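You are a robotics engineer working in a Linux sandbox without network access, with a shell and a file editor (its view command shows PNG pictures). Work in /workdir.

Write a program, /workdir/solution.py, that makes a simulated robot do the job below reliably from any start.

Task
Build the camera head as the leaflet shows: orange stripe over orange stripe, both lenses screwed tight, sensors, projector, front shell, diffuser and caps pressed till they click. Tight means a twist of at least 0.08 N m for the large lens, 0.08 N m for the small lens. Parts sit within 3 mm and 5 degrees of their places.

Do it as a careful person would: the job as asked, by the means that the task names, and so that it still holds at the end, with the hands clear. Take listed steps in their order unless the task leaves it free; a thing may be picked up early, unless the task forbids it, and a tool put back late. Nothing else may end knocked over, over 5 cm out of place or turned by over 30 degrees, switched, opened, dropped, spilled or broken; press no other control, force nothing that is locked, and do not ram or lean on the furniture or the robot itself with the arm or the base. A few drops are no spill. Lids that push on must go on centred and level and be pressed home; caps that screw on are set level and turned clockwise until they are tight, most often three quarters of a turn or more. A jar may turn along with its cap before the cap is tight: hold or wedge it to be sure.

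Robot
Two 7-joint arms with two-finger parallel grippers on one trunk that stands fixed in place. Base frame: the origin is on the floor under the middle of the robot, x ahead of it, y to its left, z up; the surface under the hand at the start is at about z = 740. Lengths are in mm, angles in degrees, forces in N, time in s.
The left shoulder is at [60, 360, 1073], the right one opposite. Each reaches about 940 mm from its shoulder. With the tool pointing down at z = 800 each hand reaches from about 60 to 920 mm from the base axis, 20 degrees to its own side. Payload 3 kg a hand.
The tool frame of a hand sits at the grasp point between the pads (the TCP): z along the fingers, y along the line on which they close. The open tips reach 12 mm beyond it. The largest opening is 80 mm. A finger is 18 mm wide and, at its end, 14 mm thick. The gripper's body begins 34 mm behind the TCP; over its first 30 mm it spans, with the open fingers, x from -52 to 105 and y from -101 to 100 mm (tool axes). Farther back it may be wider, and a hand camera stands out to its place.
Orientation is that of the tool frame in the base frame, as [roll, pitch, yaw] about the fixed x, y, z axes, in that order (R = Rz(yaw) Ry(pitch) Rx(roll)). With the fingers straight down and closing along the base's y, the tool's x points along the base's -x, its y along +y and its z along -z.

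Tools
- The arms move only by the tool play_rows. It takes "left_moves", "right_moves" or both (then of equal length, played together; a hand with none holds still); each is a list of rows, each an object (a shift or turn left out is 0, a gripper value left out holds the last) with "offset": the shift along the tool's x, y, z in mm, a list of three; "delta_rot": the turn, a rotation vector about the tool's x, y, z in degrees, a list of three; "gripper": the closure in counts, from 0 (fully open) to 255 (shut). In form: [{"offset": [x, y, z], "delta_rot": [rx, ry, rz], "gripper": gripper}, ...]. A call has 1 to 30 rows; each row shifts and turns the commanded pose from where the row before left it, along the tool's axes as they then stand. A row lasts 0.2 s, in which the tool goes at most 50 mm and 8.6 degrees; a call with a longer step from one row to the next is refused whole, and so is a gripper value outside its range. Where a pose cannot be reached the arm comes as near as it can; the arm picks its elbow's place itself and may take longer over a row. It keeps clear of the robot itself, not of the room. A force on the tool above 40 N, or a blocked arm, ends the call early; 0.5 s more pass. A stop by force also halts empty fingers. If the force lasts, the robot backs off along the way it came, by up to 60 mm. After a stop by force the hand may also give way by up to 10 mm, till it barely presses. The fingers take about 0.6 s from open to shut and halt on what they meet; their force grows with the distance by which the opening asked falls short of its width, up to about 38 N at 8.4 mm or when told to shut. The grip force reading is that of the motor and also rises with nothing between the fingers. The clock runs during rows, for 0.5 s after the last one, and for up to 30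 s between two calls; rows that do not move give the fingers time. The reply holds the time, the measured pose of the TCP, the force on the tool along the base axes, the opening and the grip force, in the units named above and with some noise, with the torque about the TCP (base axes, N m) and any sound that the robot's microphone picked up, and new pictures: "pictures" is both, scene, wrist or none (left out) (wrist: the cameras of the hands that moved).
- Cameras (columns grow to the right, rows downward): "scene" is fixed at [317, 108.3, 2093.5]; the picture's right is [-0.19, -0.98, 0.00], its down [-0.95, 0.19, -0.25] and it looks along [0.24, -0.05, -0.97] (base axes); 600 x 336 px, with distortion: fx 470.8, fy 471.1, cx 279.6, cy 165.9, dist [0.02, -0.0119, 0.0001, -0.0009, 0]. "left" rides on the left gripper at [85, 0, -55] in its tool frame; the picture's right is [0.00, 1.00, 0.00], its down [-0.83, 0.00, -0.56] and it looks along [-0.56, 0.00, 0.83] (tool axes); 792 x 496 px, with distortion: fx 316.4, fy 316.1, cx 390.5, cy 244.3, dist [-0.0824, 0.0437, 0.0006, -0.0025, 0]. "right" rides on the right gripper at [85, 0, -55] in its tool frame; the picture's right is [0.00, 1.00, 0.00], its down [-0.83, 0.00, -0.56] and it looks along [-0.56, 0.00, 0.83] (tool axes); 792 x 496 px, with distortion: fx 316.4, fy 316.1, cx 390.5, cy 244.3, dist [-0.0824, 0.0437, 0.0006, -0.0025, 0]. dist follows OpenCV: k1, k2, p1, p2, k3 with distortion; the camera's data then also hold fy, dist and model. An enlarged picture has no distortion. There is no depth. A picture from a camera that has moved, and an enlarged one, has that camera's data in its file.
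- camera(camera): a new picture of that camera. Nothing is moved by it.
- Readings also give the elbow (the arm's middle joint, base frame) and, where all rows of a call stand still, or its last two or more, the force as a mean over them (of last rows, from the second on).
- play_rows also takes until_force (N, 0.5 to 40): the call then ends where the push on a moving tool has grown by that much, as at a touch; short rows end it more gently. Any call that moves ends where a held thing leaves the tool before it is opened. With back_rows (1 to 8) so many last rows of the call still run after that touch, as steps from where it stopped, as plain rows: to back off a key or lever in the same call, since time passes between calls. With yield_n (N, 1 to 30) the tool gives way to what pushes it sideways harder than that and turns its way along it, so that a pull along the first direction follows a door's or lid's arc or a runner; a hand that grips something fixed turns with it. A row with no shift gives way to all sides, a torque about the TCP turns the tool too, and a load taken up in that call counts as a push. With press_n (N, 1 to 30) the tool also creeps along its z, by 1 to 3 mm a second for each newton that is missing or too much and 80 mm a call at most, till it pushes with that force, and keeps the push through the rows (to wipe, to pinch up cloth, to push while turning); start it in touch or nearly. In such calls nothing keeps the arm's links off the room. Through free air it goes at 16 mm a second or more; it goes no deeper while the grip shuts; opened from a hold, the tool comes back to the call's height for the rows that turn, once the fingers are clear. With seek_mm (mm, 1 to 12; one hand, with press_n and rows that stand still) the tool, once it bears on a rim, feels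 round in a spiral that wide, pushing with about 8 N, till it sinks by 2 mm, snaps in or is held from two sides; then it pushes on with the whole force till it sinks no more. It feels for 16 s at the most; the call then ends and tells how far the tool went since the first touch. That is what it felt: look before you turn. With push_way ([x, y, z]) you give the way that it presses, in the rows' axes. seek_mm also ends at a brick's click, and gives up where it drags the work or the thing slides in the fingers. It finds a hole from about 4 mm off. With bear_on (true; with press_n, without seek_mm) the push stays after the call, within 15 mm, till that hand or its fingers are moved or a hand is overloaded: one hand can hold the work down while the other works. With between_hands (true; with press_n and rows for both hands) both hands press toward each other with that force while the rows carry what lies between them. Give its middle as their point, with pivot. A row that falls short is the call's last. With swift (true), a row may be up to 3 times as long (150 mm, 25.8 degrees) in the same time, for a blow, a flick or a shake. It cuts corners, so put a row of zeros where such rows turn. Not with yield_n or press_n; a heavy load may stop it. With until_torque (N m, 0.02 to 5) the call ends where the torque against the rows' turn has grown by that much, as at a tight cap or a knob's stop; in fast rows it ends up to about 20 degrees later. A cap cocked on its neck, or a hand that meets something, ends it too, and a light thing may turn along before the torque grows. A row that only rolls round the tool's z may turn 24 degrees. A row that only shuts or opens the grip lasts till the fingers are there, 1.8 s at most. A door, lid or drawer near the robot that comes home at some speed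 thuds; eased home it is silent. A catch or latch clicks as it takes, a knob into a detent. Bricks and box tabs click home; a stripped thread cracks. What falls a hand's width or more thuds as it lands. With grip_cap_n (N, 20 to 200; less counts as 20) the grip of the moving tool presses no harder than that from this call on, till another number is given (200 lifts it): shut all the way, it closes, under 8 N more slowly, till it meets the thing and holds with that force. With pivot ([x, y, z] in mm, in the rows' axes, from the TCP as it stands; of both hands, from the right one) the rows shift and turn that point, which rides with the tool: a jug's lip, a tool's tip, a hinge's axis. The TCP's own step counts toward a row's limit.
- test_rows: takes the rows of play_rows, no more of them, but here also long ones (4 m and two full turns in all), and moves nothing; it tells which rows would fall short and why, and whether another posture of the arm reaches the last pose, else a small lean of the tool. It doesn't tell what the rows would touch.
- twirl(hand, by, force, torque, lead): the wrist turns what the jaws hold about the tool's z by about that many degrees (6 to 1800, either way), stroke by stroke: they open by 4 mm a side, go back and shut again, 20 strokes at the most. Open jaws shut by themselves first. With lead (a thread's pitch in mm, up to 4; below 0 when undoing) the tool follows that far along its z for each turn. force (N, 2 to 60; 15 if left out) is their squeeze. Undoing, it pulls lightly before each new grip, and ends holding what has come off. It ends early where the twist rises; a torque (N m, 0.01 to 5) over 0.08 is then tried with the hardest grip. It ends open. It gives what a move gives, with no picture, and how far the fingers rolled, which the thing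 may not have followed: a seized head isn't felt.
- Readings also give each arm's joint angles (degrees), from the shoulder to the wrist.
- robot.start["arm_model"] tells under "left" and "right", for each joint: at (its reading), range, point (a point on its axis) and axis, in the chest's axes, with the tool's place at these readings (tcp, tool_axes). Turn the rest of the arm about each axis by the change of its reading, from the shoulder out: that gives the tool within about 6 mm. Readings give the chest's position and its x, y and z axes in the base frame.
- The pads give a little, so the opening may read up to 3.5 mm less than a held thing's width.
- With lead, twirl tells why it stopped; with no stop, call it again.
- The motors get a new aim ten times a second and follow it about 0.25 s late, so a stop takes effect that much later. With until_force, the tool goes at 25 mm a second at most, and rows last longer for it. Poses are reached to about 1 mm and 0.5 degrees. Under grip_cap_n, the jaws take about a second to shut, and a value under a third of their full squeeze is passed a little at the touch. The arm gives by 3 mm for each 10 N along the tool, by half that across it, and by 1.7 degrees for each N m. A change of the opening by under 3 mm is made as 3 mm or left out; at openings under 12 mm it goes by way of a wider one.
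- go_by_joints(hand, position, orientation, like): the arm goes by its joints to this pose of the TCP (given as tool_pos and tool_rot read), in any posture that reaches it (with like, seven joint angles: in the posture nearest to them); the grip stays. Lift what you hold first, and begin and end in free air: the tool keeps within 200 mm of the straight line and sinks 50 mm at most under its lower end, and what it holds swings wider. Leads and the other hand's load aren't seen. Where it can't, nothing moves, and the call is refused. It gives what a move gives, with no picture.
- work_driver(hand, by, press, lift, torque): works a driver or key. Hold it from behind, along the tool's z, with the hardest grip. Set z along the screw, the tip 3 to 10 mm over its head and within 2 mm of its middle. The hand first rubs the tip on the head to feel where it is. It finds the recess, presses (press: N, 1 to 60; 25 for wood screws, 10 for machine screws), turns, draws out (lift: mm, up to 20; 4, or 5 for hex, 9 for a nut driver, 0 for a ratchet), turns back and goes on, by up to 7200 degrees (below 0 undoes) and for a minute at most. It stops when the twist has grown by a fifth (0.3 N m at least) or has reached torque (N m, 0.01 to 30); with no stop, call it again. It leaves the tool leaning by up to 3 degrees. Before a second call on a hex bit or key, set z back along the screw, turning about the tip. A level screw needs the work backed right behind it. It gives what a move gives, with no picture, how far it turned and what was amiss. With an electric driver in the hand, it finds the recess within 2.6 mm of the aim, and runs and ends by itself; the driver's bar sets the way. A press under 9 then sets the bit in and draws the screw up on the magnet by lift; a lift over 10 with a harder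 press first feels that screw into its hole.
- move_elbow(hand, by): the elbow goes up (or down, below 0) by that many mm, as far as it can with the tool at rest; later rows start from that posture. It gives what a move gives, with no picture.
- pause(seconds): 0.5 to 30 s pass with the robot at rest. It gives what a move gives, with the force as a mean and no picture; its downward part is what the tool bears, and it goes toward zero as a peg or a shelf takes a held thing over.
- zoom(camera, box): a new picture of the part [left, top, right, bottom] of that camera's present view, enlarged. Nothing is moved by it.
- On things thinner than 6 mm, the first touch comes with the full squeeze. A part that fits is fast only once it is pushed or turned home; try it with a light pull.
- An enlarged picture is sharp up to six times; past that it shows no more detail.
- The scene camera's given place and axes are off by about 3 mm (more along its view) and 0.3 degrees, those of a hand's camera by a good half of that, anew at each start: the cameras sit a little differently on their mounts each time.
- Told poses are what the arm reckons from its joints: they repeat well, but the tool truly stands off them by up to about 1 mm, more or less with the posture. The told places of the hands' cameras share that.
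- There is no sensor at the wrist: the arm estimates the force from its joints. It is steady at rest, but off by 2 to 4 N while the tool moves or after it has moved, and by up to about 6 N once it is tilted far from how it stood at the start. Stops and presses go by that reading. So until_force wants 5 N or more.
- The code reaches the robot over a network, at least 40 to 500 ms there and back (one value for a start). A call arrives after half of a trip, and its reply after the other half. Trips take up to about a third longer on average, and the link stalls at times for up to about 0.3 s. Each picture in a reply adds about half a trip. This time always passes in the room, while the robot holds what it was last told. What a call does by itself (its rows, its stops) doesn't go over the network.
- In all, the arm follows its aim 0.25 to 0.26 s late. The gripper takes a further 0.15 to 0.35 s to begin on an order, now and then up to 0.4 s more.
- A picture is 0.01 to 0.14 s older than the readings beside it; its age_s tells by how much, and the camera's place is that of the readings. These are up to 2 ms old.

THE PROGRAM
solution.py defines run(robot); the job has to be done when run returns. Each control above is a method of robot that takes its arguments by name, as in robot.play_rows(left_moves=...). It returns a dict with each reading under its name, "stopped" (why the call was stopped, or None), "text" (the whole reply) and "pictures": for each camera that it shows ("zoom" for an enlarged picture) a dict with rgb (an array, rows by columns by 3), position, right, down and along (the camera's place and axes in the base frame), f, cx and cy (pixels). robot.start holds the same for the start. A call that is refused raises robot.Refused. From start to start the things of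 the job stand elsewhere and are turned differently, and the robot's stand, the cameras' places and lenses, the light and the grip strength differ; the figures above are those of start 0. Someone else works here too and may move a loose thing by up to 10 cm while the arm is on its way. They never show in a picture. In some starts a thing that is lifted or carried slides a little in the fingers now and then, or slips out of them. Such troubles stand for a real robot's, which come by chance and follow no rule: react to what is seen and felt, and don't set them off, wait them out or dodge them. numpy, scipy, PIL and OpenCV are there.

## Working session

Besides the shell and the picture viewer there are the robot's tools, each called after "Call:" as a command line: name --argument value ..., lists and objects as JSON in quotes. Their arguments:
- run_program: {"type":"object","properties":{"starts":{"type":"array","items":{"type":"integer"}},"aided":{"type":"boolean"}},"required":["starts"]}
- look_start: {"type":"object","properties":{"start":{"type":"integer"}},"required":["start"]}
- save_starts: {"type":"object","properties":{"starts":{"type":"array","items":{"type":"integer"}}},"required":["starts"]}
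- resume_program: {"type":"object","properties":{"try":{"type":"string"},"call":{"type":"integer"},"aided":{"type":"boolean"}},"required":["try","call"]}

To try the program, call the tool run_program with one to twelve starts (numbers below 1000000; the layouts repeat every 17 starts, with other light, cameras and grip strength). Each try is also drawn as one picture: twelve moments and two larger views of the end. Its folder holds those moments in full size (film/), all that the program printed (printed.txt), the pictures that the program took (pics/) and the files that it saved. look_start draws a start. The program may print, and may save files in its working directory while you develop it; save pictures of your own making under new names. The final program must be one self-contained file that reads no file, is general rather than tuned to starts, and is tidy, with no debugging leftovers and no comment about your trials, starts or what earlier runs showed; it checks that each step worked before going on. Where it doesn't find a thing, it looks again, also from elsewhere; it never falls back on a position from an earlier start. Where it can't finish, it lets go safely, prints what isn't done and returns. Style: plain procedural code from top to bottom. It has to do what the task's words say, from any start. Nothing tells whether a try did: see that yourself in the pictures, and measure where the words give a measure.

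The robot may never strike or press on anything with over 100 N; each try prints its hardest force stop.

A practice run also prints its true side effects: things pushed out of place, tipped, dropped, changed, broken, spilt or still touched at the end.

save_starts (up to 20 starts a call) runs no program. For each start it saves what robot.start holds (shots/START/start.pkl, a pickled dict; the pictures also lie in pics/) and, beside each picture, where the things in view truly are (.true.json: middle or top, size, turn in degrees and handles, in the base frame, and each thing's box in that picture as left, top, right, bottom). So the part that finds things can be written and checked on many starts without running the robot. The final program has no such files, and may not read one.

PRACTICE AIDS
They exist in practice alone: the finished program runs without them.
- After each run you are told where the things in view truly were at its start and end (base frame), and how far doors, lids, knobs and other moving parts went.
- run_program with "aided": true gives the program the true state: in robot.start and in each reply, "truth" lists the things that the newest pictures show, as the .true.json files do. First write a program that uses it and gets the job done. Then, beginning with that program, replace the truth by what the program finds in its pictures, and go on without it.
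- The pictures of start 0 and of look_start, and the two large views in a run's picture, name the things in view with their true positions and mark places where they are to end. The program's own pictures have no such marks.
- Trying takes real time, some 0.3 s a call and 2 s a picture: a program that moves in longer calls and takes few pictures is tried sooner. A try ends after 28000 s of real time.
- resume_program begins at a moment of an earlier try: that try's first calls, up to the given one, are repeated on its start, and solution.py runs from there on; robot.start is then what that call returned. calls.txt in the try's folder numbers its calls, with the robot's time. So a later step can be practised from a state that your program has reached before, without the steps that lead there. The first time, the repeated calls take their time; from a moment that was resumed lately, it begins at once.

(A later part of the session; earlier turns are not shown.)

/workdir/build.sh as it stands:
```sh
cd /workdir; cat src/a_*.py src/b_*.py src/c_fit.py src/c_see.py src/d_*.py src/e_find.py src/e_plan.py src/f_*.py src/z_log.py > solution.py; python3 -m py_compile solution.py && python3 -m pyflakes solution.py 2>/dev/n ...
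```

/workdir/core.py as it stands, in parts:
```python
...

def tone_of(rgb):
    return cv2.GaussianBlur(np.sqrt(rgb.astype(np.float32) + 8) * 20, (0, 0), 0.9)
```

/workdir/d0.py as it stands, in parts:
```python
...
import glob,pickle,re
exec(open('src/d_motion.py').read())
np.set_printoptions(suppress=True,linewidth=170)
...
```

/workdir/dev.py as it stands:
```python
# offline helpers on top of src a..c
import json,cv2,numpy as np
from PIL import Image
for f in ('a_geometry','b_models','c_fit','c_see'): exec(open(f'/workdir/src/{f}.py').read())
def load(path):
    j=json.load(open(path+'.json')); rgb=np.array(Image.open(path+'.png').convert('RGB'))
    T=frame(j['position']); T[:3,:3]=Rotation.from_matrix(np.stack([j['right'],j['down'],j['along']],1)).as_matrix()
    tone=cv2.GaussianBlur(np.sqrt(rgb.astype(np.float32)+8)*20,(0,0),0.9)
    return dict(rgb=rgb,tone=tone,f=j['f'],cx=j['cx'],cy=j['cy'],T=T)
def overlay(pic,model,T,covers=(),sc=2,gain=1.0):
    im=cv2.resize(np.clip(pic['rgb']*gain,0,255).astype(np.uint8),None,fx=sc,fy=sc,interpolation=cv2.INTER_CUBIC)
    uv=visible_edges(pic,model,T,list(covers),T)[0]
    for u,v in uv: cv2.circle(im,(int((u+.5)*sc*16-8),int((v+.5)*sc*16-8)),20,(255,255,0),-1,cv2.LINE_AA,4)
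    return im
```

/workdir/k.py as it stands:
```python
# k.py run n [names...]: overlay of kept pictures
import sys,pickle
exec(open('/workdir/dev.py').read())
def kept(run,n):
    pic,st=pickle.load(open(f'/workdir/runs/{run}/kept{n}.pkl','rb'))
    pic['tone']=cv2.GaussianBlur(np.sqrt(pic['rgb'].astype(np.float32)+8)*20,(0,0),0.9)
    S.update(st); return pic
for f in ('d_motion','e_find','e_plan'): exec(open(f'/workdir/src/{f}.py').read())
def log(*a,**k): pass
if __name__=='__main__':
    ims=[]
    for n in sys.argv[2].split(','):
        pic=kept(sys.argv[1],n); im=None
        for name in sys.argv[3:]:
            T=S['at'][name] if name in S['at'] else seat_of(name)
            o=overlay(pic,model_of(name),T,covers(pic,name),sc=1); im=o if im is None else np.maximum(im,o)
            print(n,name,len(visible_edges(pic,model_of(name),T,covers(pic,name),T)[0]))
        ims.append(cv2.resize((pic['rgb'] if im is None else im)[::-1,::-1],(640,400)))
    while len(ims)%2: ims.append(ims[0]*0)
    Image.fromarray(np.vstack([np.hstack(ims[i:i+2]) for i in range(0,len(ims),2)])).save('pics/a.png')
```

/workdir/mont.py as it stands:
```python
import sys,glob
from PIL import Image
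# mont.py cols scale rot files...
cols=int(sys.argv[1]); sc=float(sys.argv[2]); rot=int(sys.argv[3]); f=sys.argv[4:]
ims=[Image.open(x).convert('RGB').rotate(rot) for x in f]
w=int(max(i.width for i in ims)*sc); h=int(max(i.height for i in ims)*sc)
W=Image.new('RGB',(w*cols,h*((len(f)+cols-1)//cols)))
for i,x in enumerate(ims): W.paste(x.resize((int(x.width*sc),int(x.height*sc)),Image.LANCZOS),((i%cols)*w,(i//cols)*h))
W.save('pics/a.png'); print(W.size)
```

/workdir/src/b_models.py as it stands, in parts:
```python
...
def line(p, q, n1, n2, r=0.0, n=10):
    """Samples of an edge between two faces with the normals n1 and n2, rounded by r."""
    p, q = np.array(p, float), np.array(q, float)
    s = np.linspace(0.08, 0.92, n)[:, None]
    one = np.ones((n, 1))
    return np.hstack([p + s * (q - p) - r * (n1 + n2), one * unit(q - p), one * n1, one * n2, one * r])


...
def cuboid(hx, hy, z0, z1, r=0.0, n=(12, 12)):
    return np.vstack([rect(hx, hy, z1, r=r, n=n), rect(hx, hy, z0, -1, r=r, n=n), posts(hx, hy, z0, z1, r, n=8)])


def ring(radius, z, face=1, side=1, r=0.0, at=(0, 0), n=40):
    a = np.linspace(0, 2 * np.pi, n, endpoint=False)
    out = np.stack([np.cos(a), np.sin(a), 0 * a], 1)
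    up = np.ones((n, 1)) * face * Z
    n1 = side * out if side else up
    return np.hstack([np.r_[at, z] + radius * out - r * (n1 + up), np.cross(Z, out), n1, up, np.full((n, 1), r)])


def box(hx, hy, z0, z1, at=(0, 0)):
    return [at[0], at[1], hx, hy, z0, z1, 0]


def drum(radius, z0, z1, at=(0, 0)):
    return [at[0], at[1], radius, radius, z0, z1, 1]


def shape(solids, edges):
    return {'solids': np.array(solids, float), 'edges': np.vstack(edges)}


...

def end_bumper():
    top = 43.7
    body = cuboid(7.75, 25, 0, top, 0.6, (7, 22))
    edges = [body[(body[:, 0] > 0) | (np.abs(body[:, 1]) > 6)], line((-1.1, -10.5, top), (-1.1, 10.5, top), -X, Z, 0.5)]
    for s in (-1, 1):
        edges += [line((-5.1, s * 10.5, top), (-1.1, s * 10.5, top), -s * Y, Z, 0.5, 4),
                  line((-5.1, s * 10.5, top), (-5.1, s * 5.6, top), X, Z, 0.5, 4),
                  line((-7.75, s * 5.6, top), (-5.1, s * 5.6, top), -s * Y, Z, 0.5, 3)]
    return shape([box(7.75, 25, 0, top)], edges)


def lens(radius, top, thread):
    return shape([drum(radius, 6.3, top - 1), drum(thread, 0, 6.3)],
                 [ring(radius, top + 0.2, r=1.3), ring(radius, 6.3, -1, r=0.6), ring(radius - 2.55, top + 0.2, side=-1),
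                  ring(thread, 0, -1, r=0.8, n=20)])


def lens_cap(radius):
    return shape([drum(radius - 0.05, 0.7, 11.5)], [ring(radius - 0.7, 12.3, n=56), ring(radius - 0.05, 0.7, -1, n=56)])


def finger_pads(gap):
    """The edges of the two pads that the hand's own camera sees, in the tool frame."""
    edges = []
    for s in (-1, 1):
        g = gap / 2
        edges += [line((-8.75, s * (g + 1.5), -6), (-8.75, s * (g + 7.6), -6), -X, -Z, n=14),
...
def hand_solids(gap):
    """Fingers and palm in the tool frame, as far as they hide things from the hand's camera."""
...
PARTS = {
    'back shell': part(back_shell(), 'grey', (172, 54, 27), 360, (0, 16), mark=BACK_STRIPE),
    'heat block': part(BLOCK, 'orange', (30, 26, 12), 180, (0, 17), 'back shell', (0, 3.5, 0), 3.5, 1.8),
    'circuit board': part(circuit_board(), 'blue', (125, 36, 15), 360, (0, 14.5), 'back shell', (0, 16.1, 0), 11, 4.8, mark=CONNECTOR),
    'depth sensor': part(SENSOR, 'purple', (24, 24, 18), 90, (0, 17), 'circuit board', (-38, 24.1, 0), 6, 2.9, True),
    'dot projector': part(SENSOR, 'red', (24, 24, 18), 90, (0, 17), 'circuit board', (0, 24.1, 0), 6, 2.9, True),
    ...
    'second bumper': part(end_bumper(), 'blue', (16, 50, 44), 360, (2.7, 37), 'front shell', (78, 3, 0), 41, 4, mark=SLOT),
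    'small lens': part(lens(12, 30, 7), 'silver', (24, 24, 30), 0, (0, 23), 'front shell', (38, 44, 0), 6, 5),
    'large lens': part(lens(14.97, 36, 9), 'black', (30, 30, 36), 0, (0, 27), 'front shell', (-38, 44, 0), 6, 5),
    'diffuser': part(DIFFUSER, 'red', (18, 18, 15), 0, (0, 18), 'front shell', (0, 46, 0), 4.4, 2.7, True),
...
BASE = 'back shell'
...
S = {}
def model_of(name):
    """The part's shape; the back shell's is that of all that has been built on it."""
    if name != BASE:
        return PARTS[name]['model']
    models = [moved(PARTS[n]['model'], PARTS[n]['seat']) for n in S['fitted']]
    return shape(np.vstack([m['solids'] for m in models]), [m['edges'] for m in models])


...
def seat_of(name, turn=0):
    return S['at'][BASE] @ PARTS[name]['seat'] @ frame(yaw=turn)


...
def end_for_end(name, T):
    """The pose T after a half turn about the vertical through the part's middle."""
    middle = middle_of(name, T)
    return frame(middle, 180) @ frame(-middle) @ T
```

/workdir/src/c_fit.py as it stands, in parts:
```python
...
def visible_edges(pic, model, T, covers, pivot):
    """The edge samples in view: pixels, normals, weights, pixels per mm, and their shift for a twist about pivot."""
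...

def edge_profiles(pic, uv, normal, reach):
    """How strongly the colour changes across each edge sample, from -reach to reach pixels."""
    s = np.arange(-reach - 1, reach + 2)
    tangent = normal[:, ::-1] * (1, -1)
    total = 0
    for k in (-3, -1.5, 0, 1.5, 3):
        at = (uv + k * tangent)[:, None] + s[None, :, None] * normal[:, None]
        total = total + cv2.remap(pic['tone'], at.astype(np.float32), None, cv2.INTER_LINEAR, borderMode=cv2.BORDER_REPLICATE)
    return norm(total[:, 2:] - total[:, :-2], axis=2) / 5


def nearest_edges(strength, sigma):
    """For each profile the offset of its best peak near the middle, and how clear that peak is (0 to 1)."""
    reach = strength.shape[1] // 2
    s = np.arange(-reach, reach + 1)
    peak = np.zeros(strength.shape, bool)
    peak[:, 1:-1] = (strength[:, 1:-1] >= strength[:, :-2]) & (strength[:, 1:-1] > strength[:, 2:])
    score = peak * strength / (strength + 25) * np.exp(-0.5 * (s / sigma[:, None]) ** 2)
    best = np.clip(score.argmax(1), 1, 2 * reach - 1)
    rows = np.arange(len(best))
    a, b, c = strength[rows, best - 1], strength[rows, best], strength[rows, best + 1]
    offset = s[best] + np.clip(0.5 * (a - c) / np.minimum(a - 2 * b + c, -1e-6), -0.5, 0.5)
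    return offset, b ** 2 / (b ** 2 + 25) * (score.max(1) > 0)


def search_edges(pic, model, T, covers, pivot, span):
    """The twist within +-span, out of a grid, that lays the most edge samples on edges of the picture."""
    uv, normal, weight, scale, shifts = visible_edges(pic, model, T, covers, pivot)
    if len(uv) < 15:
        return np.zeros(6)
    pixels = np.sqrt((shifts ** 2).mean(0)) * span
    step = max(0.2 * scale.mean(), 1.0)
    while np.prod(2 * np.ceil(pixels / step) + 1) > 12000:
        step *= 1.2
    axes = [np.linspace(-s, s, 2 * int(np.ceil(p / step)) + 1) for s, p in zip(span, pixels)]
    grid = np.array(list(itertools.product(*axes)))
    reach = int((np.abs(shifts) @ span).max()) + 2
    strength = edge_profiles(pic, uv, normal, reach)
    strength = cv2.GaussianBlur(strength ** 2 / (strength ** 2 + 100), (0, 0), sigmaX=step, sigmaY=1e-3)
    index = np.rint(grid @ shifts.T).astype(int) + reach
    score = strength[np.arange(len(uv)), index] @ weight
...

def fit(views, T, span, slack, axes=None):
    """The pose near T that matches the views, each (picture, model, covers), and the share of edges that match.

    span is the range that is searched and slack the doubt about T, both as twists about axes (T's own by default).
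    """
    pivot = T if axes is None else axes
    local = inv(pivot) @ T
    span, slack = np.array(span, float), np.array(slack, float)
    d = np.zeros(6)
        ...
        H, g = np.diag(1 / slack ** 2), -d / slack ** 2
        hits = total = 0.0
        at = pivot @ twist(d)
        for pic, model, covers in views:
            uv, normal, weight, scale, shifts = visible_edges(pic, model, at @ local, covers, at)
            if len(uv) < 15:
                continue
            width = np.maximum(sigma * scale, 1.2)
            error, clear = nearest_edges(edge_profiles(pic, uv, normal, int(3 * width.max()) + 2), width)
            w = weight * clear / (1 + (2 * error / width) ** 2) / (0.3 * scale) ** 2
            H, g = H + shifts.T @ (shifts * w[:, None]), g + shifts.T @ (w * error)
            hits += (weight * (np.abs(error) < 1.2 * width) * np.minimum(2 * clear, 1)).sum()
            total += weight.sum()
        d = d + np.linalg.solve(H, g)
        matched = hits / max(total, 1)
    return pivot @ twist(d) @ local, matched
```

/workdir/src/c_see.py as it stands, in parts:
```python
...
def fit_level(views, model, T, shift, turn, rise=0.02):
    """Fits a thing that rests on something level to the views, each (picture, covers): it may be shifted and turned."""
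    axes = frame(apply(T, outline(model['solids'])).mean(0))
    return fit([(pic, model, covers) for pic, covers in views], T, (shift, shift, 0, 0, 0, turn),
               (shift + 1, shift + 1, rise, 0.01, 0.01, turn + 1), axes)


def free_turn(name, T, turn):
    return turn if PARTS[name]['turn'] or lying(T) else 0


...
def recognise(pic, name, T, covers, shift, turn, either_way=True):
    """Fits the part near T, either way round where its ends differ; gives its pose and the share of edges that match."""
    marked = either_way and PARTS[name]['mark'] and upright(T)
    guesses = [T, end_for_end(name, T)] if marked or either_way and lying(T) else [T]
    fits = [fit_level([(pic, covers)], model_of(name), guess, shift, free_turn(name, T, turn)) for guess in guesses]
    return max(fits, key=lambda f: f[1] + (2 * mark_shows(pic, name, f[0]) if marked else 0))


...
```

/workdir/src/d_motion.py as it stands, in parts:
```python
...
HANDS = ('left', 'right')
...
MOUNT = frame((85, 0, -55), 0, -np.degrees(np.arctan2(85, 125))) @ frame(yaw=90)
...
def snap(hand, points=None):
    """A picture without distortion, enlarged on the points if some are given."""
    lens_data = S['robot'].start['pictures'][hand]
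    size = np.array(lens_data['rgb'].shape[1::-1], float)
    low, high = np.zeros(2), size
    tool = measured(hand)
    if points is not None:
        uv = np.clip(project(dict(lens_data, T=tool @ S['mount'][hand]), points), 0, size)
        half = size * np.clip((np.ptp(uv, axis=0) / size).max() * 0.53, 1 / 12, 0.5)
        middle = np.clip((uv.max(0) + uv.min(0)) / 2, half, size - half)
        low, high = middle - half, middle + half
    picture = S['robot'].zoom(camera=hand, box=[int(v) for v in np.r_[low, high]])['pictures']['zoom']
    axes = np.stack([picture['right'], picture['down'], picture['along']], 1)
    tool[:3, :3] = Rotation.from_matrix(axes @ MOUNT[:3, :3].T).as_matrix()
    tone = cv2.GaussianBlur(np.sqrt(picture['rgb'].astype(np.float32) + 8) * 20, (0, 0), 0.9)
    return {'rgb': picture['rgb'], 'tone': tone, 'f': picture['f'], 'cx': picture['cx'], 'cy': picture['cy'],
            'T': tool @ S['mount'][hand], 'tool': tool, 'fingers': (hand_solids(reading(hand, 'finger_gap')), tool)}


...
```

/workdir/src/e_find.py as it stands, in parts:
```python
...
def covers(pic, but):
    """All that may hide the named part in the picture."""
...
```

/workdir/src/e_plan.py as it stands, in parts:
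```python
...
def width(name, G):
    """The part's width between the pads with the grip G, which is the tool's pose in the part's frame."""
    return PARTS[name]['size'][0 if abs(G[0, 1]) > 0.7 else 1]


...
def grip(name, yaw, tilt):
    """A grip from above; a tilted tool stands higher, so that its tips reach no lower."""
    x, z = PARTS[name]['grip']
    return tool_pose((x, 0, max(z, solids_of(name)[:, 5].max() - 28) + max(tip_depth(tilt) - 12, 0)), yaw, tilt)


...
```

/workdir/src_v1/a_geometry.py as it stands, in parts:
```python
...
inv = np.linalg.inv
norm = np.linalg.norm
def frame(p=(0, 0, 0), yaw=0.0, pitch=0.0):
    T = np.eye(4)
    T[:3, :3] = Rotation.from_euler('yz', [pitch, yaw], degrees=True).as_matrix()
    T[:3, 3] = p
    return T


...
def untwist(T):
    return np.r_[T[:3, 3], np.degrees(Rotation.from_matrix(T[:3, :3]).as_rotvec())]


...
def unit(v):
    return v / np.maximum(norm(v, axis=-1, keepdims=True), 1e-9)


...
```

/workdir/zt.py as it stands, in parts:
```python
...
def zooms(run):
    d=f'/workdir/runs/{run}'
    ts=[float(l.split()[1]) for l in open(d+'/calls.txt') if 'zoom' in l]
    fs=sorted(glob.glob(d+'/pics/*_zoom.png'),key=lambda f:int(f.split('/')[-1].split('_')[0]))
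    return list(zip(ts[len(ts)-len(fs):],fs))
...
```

```bash
cd /workdir && cat > k2.py <<'E'
# k2.py name run:n ... overlay + match of kept pictures from several runs
import sys
argv=sys.argv; sys.argv=['x']; __name__='lib'
exec(open('/workdir/k.py').read())
ims=[]
for a in argv[2:]:
    r,n=a.split(':'); pic=kept(r,n); name=argv[1]
    T=S['at'][name] if name in S['at'] else seat_of(name)
    T2,m=fit_level([(pic,covers(pic,name))],model_of(name),T,3,free_turn(name,T,2))
    print(a,round(m,2),untwist(inv(T)@T2).round(1),len(visible_edges(pic,model_of(name),T,covers(pic,name),T)[0]))
    ims.append(cv2.resize(overlay(pic,model_of(name),T2,covers(pic,name),sc=1,gain=1.4)[::-1,::-1],(480,300)))
while len(ims)%3: ims.append(ims[0]*0)
Image.fromarray(np.vstack([np.hstack(ims[i:i+3]) for i in range(0,len(ims),3)])).save('pics/a.png')
E
python3 k2.py "heat block" 025_start121:2 025_start123:2 025_start129:3
```

```text
025_start121:2 0.24 [-1.1  2.2  0.   0.   0.  -0.5] 102
025_start123:2 0.11 [-1.5  1.9 -0.  -0.   0.   0.1] 102
025_start129:3 0.49 [ 2.6 -0.1 -0.   0.  -0.   0.5] 102
```

View /workdir/pics/a.png

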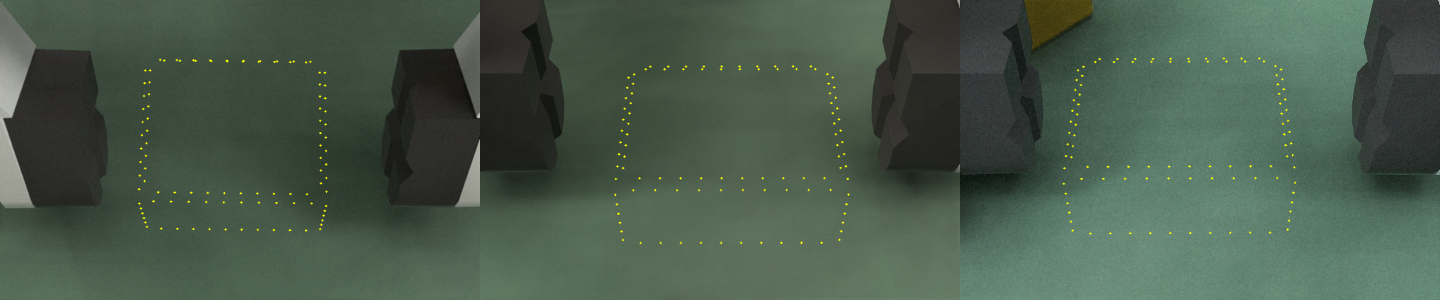

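```bash
cd /workdir && cp -r src src_v2 && python3 - <<'E'
import re
p='src/b_models.py'; s=open(p).read()
old=s[s.index("def end_bumper():"):s.index("def lens_cap(")]
new='''def end_bumper():
    """A block with a T-slot all along its face toward -x."""
    top = 43.7
    body = cuboid(7.75, 25, 0, top, 0.6, (7, 22))
    solids, edges = [box(4.42, 25, 0, top, (3.33, 0))], [body[(body[:, 0] > 0) | (np.abs(body[:, 1]) > 6)]]
    for s in (-1, 1):
        solids += [box(3.33, 7.25, 0, top, (-4.42, s * 17.75)), box(1.33, 2.45, 0, top, (-6.42, s * 8.05))]
        edges.append(line((-7.75, s * 5.6, 0), (-7.75, s * 5.6, top), -X, -s * Y, 0.6))
        for z, up in ((0, -Z), (top, Z)):
            edges += [line((-1.1, 0, z), (-1.1, s * 10.5, z), -X, up, 0.5, 5),
                      line((-5.1, s * 10.5, z), (-1.1, s * 10.5, z), -s * Y, up, 0.5, 4),
                      line((-5.1, s * 10.5, z), (-5.1, s * 5.6, z), X, up, 0.5, 4),
                      line((-7.75, s * 5.6, z), (-5.1, s * 5.6, z), -s * Y, up, 0.5, 3)]
    return shape(solids, edges)


def lens(radius, top, thread, knurl):
    bands = [ring(radius - 0.2, z) for z in knurl]
    for band in bands:
        band[:, 9:12] = band[:, 6:9]
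    return shape([drum(radius, 6.3, top - 1), drum(thread, 0, 6.3)],
                 [ring(radius, top + 0.2, r=1.3), ring(radius, 6.3, -1, r=0.6), ring(radius - 2.55, top + 0.2, side=-1),
                  ring(thread, 0, -1, r=0.8, n=30), *bands])


'''
s=s.replace(old,new).replace("lens(12, 30, 7)","lens(12, 30, 7, (9, 20))").replace("lens(14.97, 36, 9)","lens(14.97, 36, 9, (9, 23))")
open(p,'w').write(s)
E
cat > k3.py <<'E'
import sys
argv=sys.argv; sys.argv=['x']; __name__='lib'
exec(open('/workdir/k.py').read())
ims=[]; name=argv[1]
for a in argv[2:]:
    r,n=a.split(':'); pic=kept(r,n)
    T=S['at'][name] if name in S['at'] else seat_of(name)
    fits=[fit_level([(pic,covers(pic,name))],model_of(name),G,8,16) for G in (T,end_for_end(name,T))]
    print(a,[round(m,2) for _,m in fits]); T2,m=max(fits,key=lambda f:f[1])
    im=overlay(pic,model_of(name),T2,covers(pic,name),sc=1,gain=1.4)[::-1,::-1]
    ims.append(im[30:470,170:610])
while len(ims)%3: ims.append(ims[0]*0)
Image.fromarray(np.vstack([np.hstack(ims[i:i+3]) for i in range(0,len(ims),3)])).save('pics/a.png')
E
python3 k3.py "small lens" 025_start129:4 025_start129:5 025_start129:6 025_start124:2 025_start124:4 025_start124:6
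```

```text
025_start129:4 [np.float64(0.42), np.float64(0.47)]
025_start129:5 [np.float64(0.43), np.float64(0.44)]
025_start129:6 [np.float64(0.56), np.float64(0.58)]
025_start124:2 [np.float64(0.56), np.float64(0.5)]
025_start124:4 [np.float64(0.53), np.float64(0.5)]
025_start124:6 [np.float64(0.64), np.float64(0.67)]
```

View /workdir/pics/a.png

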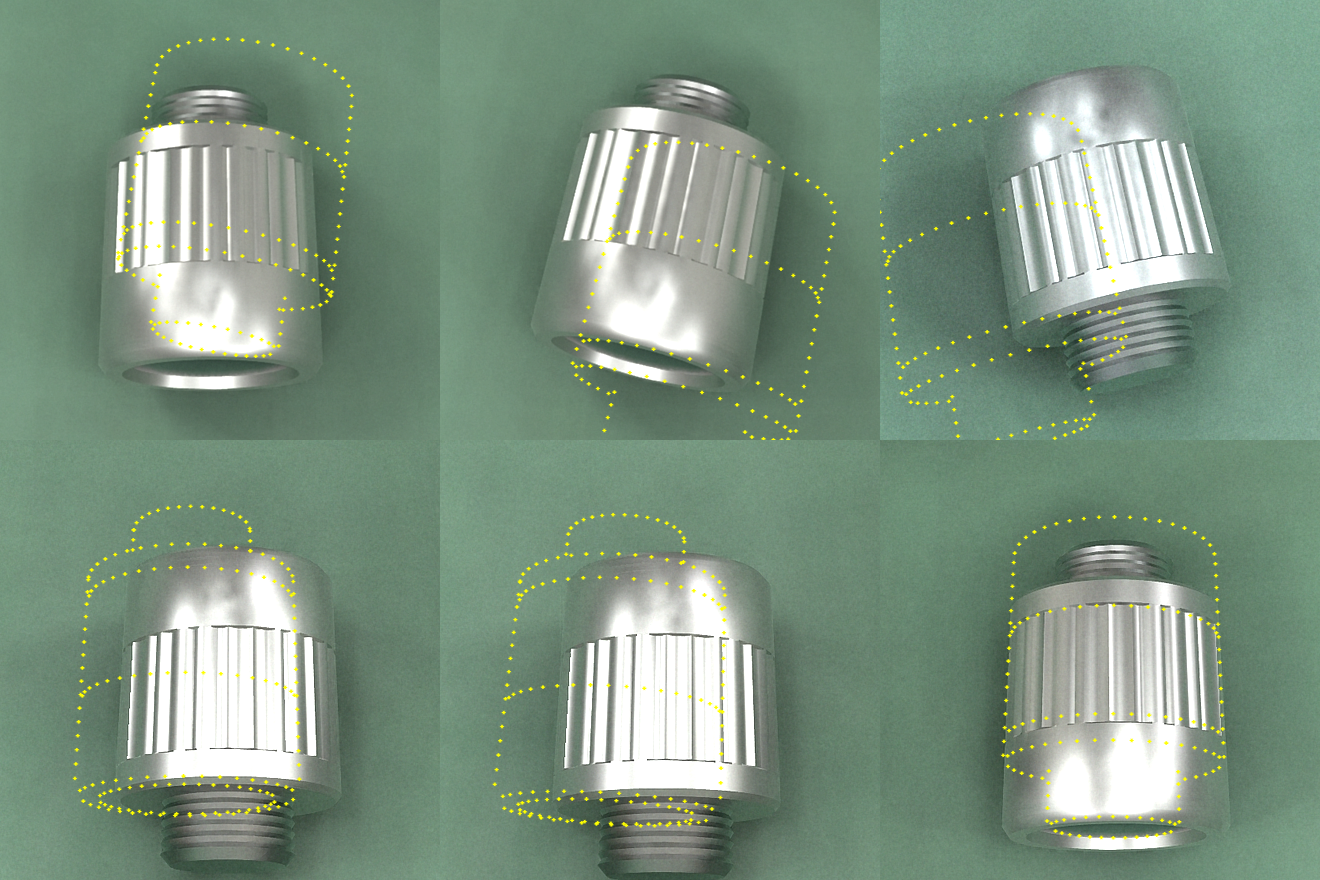

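```bash
cd /workdir && python3 - <<'E'
p='src/c_fit.py'; s=open(p).read()
old=s[s.index("def edge_profiles("):s.index("def fit(views")]
new='''def edge_profiles(pic, uv, normal, reach):
    """How strongly the colour changes across each edge sample, from -reach to reach pixels, in units of the grain."""
    s = np.arange(-reach - 1, reach + 2)
    tangent = normal[:, ::-1] * (1, -1)
    total = 0
    for k in (-3, -1.5, 0, 1.5, 3):
        at = (uv + k * tangent)[:, None] + s[None, :, None] * normal[:, None]
        total = total + cv2.remap(pic['tone'], at.astype(np.float32), None, cv2.INTER_LINEAR, borderMode=cv2.BORDER_REPLICATE)
    return norm(total[:, 2:] - total[:, :-2], axis=2) / 5


def tone_of(rgb):
    """The picture smoothed a little and scaled so that its grain gives changes of about 1 in the edge profiles."""
    tone = cv2.GaussianBlur(np.sqrt(rgb.astype(np.float32) + 8), (0, 0), 0.9)
    streaks = cv2.blur(tone, (7, 1))
    return tone / max(np.percentile(norm(streaks[2::4] - streaks[:-2:4], axis=2), 40), 0.03)


def nearest_edges(strength, sigma):
    """For each profile the offset of its best peak near the middle, and how clear that peak is (0 to 1)."""
    reach = strength.shape[1] // 2
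    s = np.arange(-reach, reach + 1)
    peak = np.zeros(strength.shape, bool)
    peak[:, 1:-1] = (strength[:, 1:-1] >= strength[:, :-2]) & (strength[:, 1:-1] > strength[:, 2:])
    score = peak * strength / (strength + 15) * np.exp(-0.5 * (s / sigma[:, None]) ** 2)
    best = np.clip(score.argmax(1), 1, 2 * reach - 1)
    rows = np.arange(len(best))
    a, b, c = strength[rows, best - 1], strength[rows, best], strength[rows, best + 1]
    offset = s[best] + np.clip(0.5 * (a - c) / np.minimum(a - 2 * b + c, -1e-6), -0.5, 0.5)
    return offset, b ** 4 / (b ** 4 + 3 ** 4) * (score.max(1) > 0)


def search_edges(pic, model, T, covers, pivot, span):
    """The twist within +-span, out of a grid, that lays the most edge samples on edges of the picture.

    An edge counts by how much it stands out from the calmer of its two sides."""
    uv, normal, weight, scale, shifts = visible_edges(pic, model, T, covers, pivot)
    if len(uv) < 15:
        return np.zeros(6)
    pixels = np.sqrt((shifts ** 2).mean(0)) * span
    step = max(0.2 * scale.mean(), 1.0)
    while np.prod(2 * np.ceil(pixels / step) + 1) > 12000:
        step *= 1.2
    axes = [np.linspace(-s, s, 2 * int(np.ceil(p / step)) + 1) for s, p in zip(span, pixels)]
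    grid = np.array(list(itertools.product(*axes)))
    aside = int(2 * step + scale.mean()) + 2
    reach = int((np.abs(shifts) @ span).max()) + 2
    strength = edge_profiles(pic, uv, normal, reach + aside) ** 2
    strength = cv2.GaussianBlur(strength / (strength + 25), (0, 0), sigmaX=step, sigmaY=1e-3)
    strength = strength[:, aside:-aside] - np.minimum(strength[:, :-2 * aside], strength[:, 2 * aside:])
    index = np.rint(grid @ shifts.T).astype(int) + reach
    score = strength[np.arange(len(uv)), index] @ weight
    return grid[np.argmax(score * (1 - 0.03 * ((grid / np.maximum(span, 1e-6)) ** 2).sum(1)))]


'''
s=s.replace(old,new).replace("np.minimum(2 * clear, 1)","np.minimum(1.3 * clear, 1)")
open(p,'w').write(s)
p='src/d_motion.py'; s=open(p).read()
s=s.replace("""    tone = cv2.GaussianBlur(np.sqrt(picture['rgb'].astype(np.float32) + 8) * 20, (0, 0), 0.9)
    return {'rgb': picture['rgb'], 'tone': tone,""","""    return {'rgb': picture['rgb'], 'tone': tone_of(picture['rgb']),""")
open(p,'w').write(s)
s=open('k.py').read().replace("cv2.GaussianBlur(np.sqrt(pic['rgb'].astype(np.float32)+8)*20,(0,0),0.9)","tone_of(pic['rgb'])"); open('k.py','w').write(s)
s=open('dev.py').read().replace("cv2.GaussianBlur(np.sqrt(rgb.astype(np.float32)+8)*20,(0,0),0.9)","tone_of(rgb)"); open('dev.py','w').write(s)
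E
python3 - <<'E'
exec(open('/workdir/dev.py').read())
import glob
for r in sorted(glob.glob('runs/025_*')):
    out=[]
    for f in sorted(glob.glob(r+'/pics/*zoom.png'))[4:60:7]:
        rgb=np.array(Image.open(f).convert('RGB')); tone=cv2.GaussianBlur(np.sqrt(rgb.astype(np.float32)+8),(0,0),0.9)
        st=cv2.blur(tone,(7,1)); out.append(round(float(np.percentile(norm(st[2::4]-st[:-2:4],axis=2),40))*20,1))
    print(r[-3:],out)
E
python3 k2.py "heat block" 025_start121:2 025_start123:2 025_start129:3
sed -i 's/\[round(m,2) for/[round(float(m),2) for/' k3.py; python3 k3.py "small lens" 025_start129:4 025_start129:5 025_start129:6 025_start124:2 025_start124:4 025_start124:6
```

```text
119 [1.1, 0.7, 1.1, 1.2, 1.1, 1.2, 1.2, 1.1]
120 [0.8, 0.7, 0.6, 0.7, 0.7, 0.7, 0.7, 0.8]
121 [0.9, 0.8, 1.3, 0.9, 0.9, 0.9, 0.9, 0.9]
123 [0.7, 0.5, 1.0, 0.6, 0.7, 0.7, 0.6, 1.0]
124 [1.0, 0.9, 0.9, 0.9, 0.9, 0.9, 1.0, 1.0]
126 [1.1, 1.1, 0.9, 1.3, 1.2, 1.2, 1.4, 1.0]
128 [1.3, 1.1, 1.1, 1.1, 1.1, 1.1, 1.1, 1.1]
129 [1.4, 0.6, 1.4, 1.5, 1.7, 1.4, 1.3, 1.4]
130 [0.9, 0.4, 0.5, 0.7, 0.7, 0.7, 0.4, 0.7]
132 [0.6, 0.4, 0.5, 0.5, 0.4, 0.4, 0.4, 0.6]
133 [0.8, 0.5, 0.5, 0.5, 0.5, 0.5, 0.6, 0.5]
135 [0.8, 0.6, 0.6, 0.6, 0.5, 0.6, 0.7, 0.7]
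025_start121:2 0.21 [-1.2  3.6  0.   0.   0.  -0.6] 102
025_start123:2 0.29 [-1.   3.6 -0.   0.  -0.  -0.5] 102
025_start129:3 0.31 [ 0.8 -0.3  0.  -0.  -0.   0.8] 102
025_start129:4 [0.77, 0.76]
025_start129:5 [0.85, 0.71]
025_start129:6 [0.53, 0.79]
025_start124:2 [0.54, 0.79]
025_start124:4 [0.55, 0.76]
025_start124:6 [0.86, 0.68]
```

View /workdir/pics/a.png

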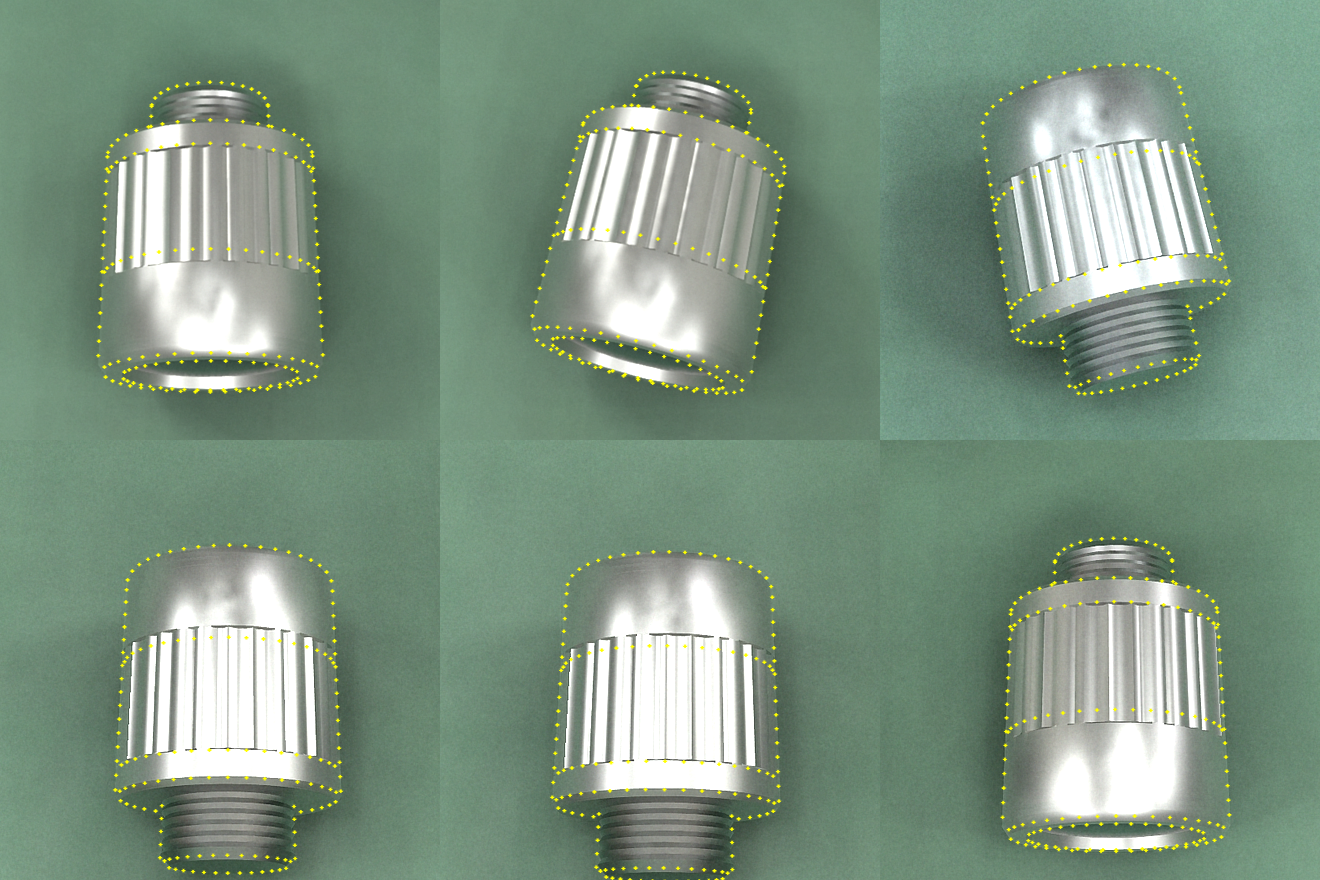

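```bash
cd /workdir && python3 - <<'E'
p='src/c_fit.py'; s=open(p).read()
s=s.replace("""    return offset, b ** 4 / (b ** 4 + 3 ** 4) * (score.max(1) > 0)
""","""    contrast = np.maximum(b - np.minimum(strength[:, :4].mean(1), strength[:, -4:].mean(1)), 0) / (1.8 + 0.15 * b)
    return offset, contrast ** 4 / (contrast ** 4 + 1) * (score.max(1) > 0)
""").replace("int(3 * width.max()) + 2)","int(3 * width.max()) + 4)")
open(p,'w').write(s)
p='src/b_models.py'; s=open(p).read().replace("(9, 20))","(9, 21))"); open(p,'w').write(s)
E
cat > reg.py <<'E'
# regression of inspect on logged pictures
import sys,re,glob,pickle,collections
argv=sys.argv; sys.argv=['x']; __name__='lib'
exec(open('/workdir/k.py').read()); from zt import zooms
rng=np.random.default_rng(0); res=collections.defaultdict(list)
for d in sorted(glob.glob('runs/025_*'))[int(argv[1])::2]:
    run=d[5:]; Z_=zooms(run); cal={}
    L=open(d+'/log.txt').read().split('\n'); last=-99
    for l in L:
        m=re.match(r'(\d+) =====',l)
        if m:
            st=pickle.load(open(f'{d}/state_{max(int(f.split("_")[-1][:-4]) for f in glob.glob(d+"/state_*") if int(f.split("_")[-1][:-4])<=int(m[1]))}.pkl','rb')); S.update(st)
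        m=re.match(r'(\d+) inspect (\w+ ?[a-z]*) ([\d.]+) \((\S+) (\S+) (\S+) y(\S+?)( lean90)?\)',l)
        if not m or 'at' not in S or float(m[3])<0.6 or m[8] or float(m[6])>741: continue
        name=m[2]
        if len(res[name])>(40 if name==BASE else 12) and rng.random()<.8: continue
        t,f=min(Z_,key=lambda p:abs(p[0]-float(m[1])+.2)); pic=load(f[:-4])
        pic['tool']=pic['T']@inv(MOUNT); pic['fingers']=(hand_solids(60),pic['tool'])
        T=frame([float(m[k]) for k in (4,5,6)],float(m[7])); S['held']=None
        cov=[pic['fingers']]
        if name==BASE: cov.append((np.array([box(20,25,-12,40)]),pic['tool']))
        a,ma=recognise(pic,name,T,cov,4,2,False)
        b,mb=recognise(pic,name,a@frame((*rng.uniform(-6,6,2),0),rng.uniform(-5,5)*(PARTS[name]['turn']>0)),cov,8,7,False)
        c,mc=recognise(pic,name,a@frame((*(unit(rng.normal(size=2))*22),0)),cov,8,7,False)
        res[name].append((float(m[3]),ma,norm((a-b)[:2,3]),mc if norm((a-c)[:2,3])>3 else 0))
pickle.dump(dict(res),open(f'/tmp/reg{argv[1]}.pkl','wb'))
E
cat > regs.py <<'E'
import pickle,numpy as np
a,b=[pickle.load(open(f'/tmp/reg{i}.pkl','rb')) for i in (0,1)]
for n in a:
    r=np.array(a[n]+b.get(n,[])); print(f'{n:14}',len(r),'old',np.percentile(r[:,0],[0,50]).round(2),'new',np.percentile(r[:,1],[0,10,50]).round(2),'err',np.percentile(r[:,2],[90,100]).round(2),'false',np.percentile(r[:,3],[50,100]).round(2))
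E
export OMP_NUM_THREADS=1 OPENBLAS_NUM_THREADS=1; time (python3 reg.py 0 & python3 reg.py 1; wait); python3 regs.py
python3 k2.py "heat block" 025_start121:2 025_start123:2 025_start129:3;python3 k3.py "small lens" 025_start129:4 025_start129:5 025_start129:6 025_start124:2 025_start124:4 025_start124:6
```

```text
heat block     16 old [0.97 1.  ] new [0.61 0.69 0.99] err [0.05 1.26] false [0.3  0.59]
back shell     106 old [0.73 0.89] new [0.28 0.49 0.77] err [ 0.68 10.96] false [0.33 0.62]
circuit board  13 old [0.9  0.97] new [0.46 0.68 0.91] err [0.18 0.76] false [0.31 0.52]
depth sensor   23 old [0.93 1.  ] new [0.45 0.52 0.99] err [0.04 0.16] false [0.25 0.42]
dot projector  19 old [0.97 0.99] new [0.46 0.58 0.97] err [0.09 0.41] false [0.27 0.33]
colour sensor  23 old [0.94 0.98] new [0.29 0.49 0.97] err [0.14 0.52] false [0.25 0.38]
front shell    14 old [0.87 0.96] new [0.54 0.55 0.8 ] err [0.22 0.23] false [0.29 0.59]
first bumper   21 old [0.97 0.99] new [0.43 0.51 0.9 ] err [0.15 2.42] false [0.34 0.47]
second bumper  22 old [0.94 0.99] new [0.44 0.54 0.97] err [0.01 0.05] false [0.33 0.44]
small lens     11 old [0.76 0.84] new [0.65 0.69 0.75] err [0.85 0.98] false [0.23 0.25]
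large lens     10 old [0.92 0.95] new [0.58 0.7  0.82] err [0.14 0.45] false [0.18 0.25]
diffuser       17 old [0.88 0.94] new [0.65 0.68 0.88] err [0.05 0.1 ] false [0.21 0.3 ]
large cap      8 old [0.9  0.99] new [0.61 0.76 0.87] err [0.03 0.08] false [0.16 0.29]
small cap      8 old [0.91 0.96] new [0.59 0.79 0.95] err [0.04 0.04] false [0.18 0.19]
025_start121:2 0.15 [-1.2  3.6  0.   0.   0.  -0.3] 102
025_start123:2 0.26 [-0.9  3.6 -0.   0.  -0.  -0.6] 102
025_start129:3 0.23 [ 0.8 -0.4  0.  -0.  -0.   0.7] 102
025_start129:4 [0.81, 0.45]
025_start129:5 [0.86, 0.59]
025_start129:6 [0.41, 0.75]
025_start124:2 [0.46, 0.83]
025_start124:4 [0.43, 0.85]
025_start124:6 [0.91, 0.57]
real	0m24.118s
user	0m46.323s
sys	0m1.221s
```

```bash
cd /workdir && python3 - <<'E'
s=open('reg.py').read()
s=s.replace("        res[name].append(","        if ma<float(argv[2]) and name!=BASE: Image.fromarray(cv2.resize(overlay(pic,model_of(name),a,cov,sc=1,gain=1.3)[::-1,::-1],(330,207))).save(f'/tmp/low_{ma:.2f}_{run}_{m[1]}.png')\n        res[name].append(")
open('reg.py','w').write(s)
E
rm -f /tmp/low_*; export OMP_NUM_THREADS=1 OPENBLAS_NUM_THREADS=1; python3 reg.py 0 .56 & python3 reg.py 1 .56; wait; ls /tmp/low_* | head -8; python3 mont.py 4 1 0 $(ls /tmp/low_* | head -8)
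```

```text
/tmp/low_0.29_025_start132_292.png
/tmp/low_0.41_025_start132_339.png
/tmp/low_0.43_025_start130_467.png
/tmp/low_0.43_025_start132_420.png
/tmp/low_0.44_025_start124_537.png
/tmp/low_0.45_025_start132_125.png
/tmp/low_0.46_025_start124_191.png
/tmp/low_0.46_025_start126_258.png
(1320, 414)
```

View /workdir/pics/a.png

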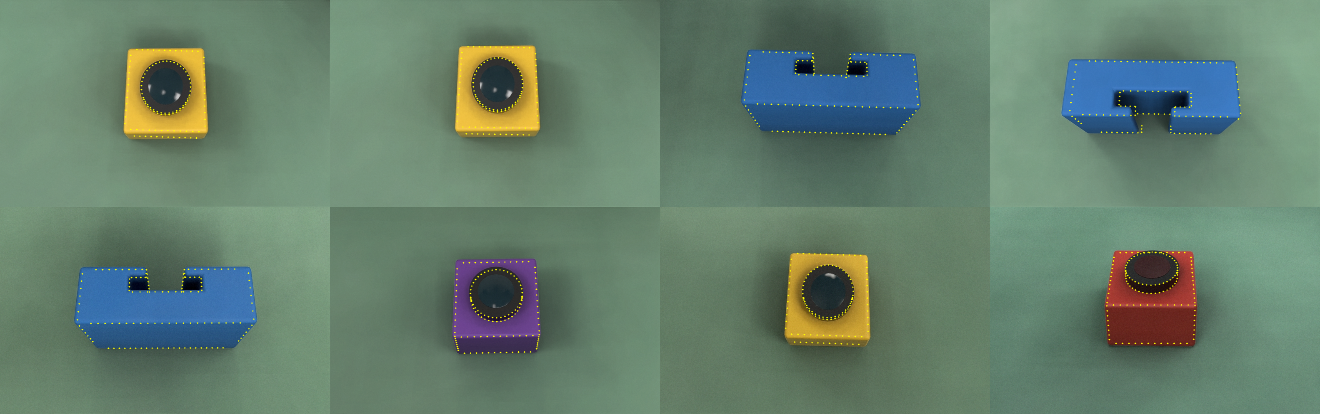

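```bash
cd /workdir && python3 - <<'E'
s=open('reg.py').read()
s=s.replace("        a,ma=recognise(pic,name,T,cov,4,2,False)\n","        pic['T']=max((pic['tool']@S['mount'][h] for h in HANDS),key=lambda C:recognise(dict(pic,T=C),name,T,cov,0,0,False)[1])\n        a,ma=recognise(pic,name,T,cov,2,1,False)\n")
open('reg.py','w').write(s)
E
rm -f /tmp/low_*; export OMP_NUM_THREADS=1 OPENBLAS_NUM_THREADS=1; python3 reg.py 0 .56 & python3 reg.py 1 .56; wait; python3 regs.py; ls /tmp/low_* | head -8
```

```text
heat block     16 old [0.97 1.  ] new [0.93 0.97 1.  ] err [0.01 0.03] false [0.28 0.57]
back shell     106 old [0.73 0.89] new [0.25 0.5  0.81] err [ 0.6  10.84] false [0.32 0.63]
circuit board  13 old [0.9  0.97] new [0.87 0.87 0.92] err [0.04 0.06] false [0.38 0.51]
depth sensor   23 old [0.93 1.  ] new [0.94 0.97 1.  ] err [0.   0.01] false [0.26 0.38]
dot projector  19 old [0.97 0.99] new [0.61 0.94 0.99] err [0.   0.02] false [0.25 0.36]
colour sensor  23 old [0.94 0.98] new [0.8  0.95 0.97] err [0.   0.01] false [0.25 0.35]
front shell    14 old [0.87 0.96] new [0.86 0.88 0.93] err [0.03 0.09] false [0.3  0.58]
first bumper   21 old [0.97 0.99] new [0.69 0.88 0.98] err [0.   0.01] false [0.33 0.48]
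second bumper  22 old [0.94 0.99] new [0.68 0.85 0.99] err [0.   0.02] false [0.34 0.45]
small lens     11 old [0.76 0.84] new [0.68 0.68 0.77] err [0.02 0.03] false [0.21 0.24]
large lens     10 old [0.92 0.95] new [0.76 0.78 0.82] err [0.03 0.05] false [0.17 0.25]
diffuser       17 old [0.88 0.94] new [0.68 0.72 0.9 ] err [0.03 0.04] false [0.2  0.26]
large cap      8 old [0.9  0.99] new [0.52 0.84 0.99] err [0.01 0.03] false [0.12 0.24]
small cap      8 old [0.91 0.96] new [0.93 0.94 0.97] err [0.02 0.05] false [0.18 0.23]
/tmp/low_0.52_025_start135_972.png
```

```bash
cd /workdir && cat > reg2.py <<'E'
# regression of in-hand fits
import sys,re,glob,pickle,collections
argv=sys.argv; sys.argv=['x']; __name__='lib'
exec(open('/workdir/k.py').read()); from zt import zooms
for d in sorted(glob.glob('runs/025_*')):
    run=d[5:]; Z_=zooms(run); S.update(pickle.load(open(glob.glob(d+'/state_*')[0],'rb'))); G=None; out=[]
    for l in open(d+'/log.txt'):
        m=re.match(r'\d+ plan (\w+ ?[a-z]*) (True|False) \S+ (\w+) \((\S+), (\S+)\)',l)
        if m: name,hand=m[1],m[3]; G=grip(name,int(m[4]),int(m[5])) if abs(int(m[5]))<40 else None; seen=None; out.append('|') if argv[1] in name else 0
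        if 'aside' in l: G=None
        m=re.match(r'(\d+) in hand',l)
        if not m or G is None or argv[1] not in name: continue
        c=[p for p in Z_ if abs(p[0]-float(m[1]))<=.55]; pic=load(c[-1][1][:-4])
        tool=pic['T']@inv(MOUNT); pic['T']=tool@S['mount'][hand]; cov=[(hand_solids(width(name,G)-1),tool)]
        ref=inv(G) if seen is None else seen
        a,ma=fit([(pic,model_of(name),cov)],tool@ref,(0,0,1.5,0,1.5,0),(.3,.3,2,.3,2,.3),tool)
        b,mb=fit([(pic,model_of(name),cov)],tool@ref,(2,0,9,0,9,0),(1,.3,9,.3,9,.3),tool)
        T,w=(b,'*') if mb>ma+.08 else (a,'')
        dd=untwist(inv(tool)@T@inv(ref))[[0,2,4]]; big=norm(dd[:2])>.8 or abs(dd[2])>1.4
        if seen is None or big: seen=inv(tool)@T
        out.append(f'{max(ma,mb):.2f}'[1:]+w+(str(dd.round(1).tolist()).replace(' ','') if big else ''))
    print(run[-3:],*out)
E
python3 reg2.py bumper;python3 reg2.py diffuser
```

```text
Traceback (most recent call last):
  File "/workdir/reg2.py", line 13, in <module>
    c=[p for p in Z_ if abs(p[0]-float(m[1]))<=.55]; pic=load(c[-1][1][:-4])
                                                              ~^^^^
IndexError: list index out of range
Traceback (most recent call last):
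  File "/workdir/reg2.py", line 13, in <module>
    c=[p for p in Z_ if abs(p[0]-float(m[1]))<=.55]; pic=load(c[-1][1][:-4])
                                                              ~^^^^
IndexError: list index out of range
```

```bash
cd /workdir && sed -i 's/c=\[p for p in Z_ if abs(p\[0\]-float(m\[1\]))<=.55\]/c=[p for p in Z_ if -3<p[0]-float(m[1])<=1.2]/' reg2.py && python3 reg2.py bumper | cut -c1-330;python3 reg2.py diffuser
```

```text
119 | .76 .74*[0.2,11.0,-1.9] .72 .78 | .85 .85 | .83 .80 .80
120 | .83* .84 | .33 .35 | .72[0.1,1.3,-0.0] .64 .62[-0.1,0.4,-1.9] .65[0.1,-0.1,1.7] .67 .67 .69 | .74 .71
121 | .71[0.1,1.1,-0.0] .74 | .84 .79 | .50 .70 .82*[-2.3,1.4,-3.5] .76 | | | | | | | | | | | | | | |
123 | .83 .82 | .40 .35 | .77[0.0,1.0,0.5] .75*[-0.1,10.4,-0.6] .79 .75 .78*[-0.3,6.6,-2.7] | .83*[0.4,0.8,-0.9] .82 .83
124 | .74 .71 .70 .70 .71 .70 | | | | | .77 .82 .83*[-0.8,-0.0,5.9] | .86*[-0.8,0.8,1.1] .85 | .79 | .86[0.1,1.2,-0.0] .82
126 | .80[0.1,0.9,0.1] .84 .87*[-0.4,-0.3,7.1] .88 .90 .90 .86 | .78 .83*[-0.8,4.4,-5.0] .74*[-0.9,-3.6,4.5] .77 .80 .80 .74[0.2,-0.2,1.4] | .80 .86 .78 | .71[0.4,-1.2,0.9] .69
128 | .75 .79 .71 .73 .73 .73 .74 | .80 .79 | .81 .45*[0.1,11.5,3.5] .75*[-0.6,5.7,-4.6] .74 | .76 .81 | .69[0.2,1.6,1.2] .84*[-0.3,4.1,-5.1] .77*[-1.1,-3.4,3.1]
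129 | .77 .82[0.0,-0.0,1.4] | .76 .72 .77*[-2.2,1.2,-1.9]
130 | .73 .75 .71 .72 .70 .71 .72 | .82[-0.0,1.0,-0.1] .84 .85 .84* .85* .83 .85 | .84 .84 .87 | .85*[-0.8,1.3,0.7] .84 .81[0.1,-0.3,2.7] .80 .83 .79 .85 | .84[0.1,1.2,0.4] .85 .81
132 | .72 .72 .76*[-1.7,0.8,-1.5] .71[0.2,-0.2,3.0] .72 .73 .73 | .84*[-1.1,1.1,0.7] .82 | .81 .82 .80
133 | .83 .86 | .72 .75 .75*[-2.2,1.3,-1.1]
135 | .74 .76 | .85 .86 .85 .87 .84 .86*[-0.8,0.3,0.8] .82 | .86 .80 .80
119 | .00 .98
120 | .97 .96
121
123
124 | .00 .99 | .00 .00 | .00[0.2,0.8,-0.7] .98 | .99 .00
126 | .90 .86 | .98 .99 | .96 .96 | .98 .96 .73
128 | .99 .96
129
130 | .90 .92 | .99 .00 | .96 .96
132
133 | .98 .98 .84
135 | .96 .96 | .95 .95
```

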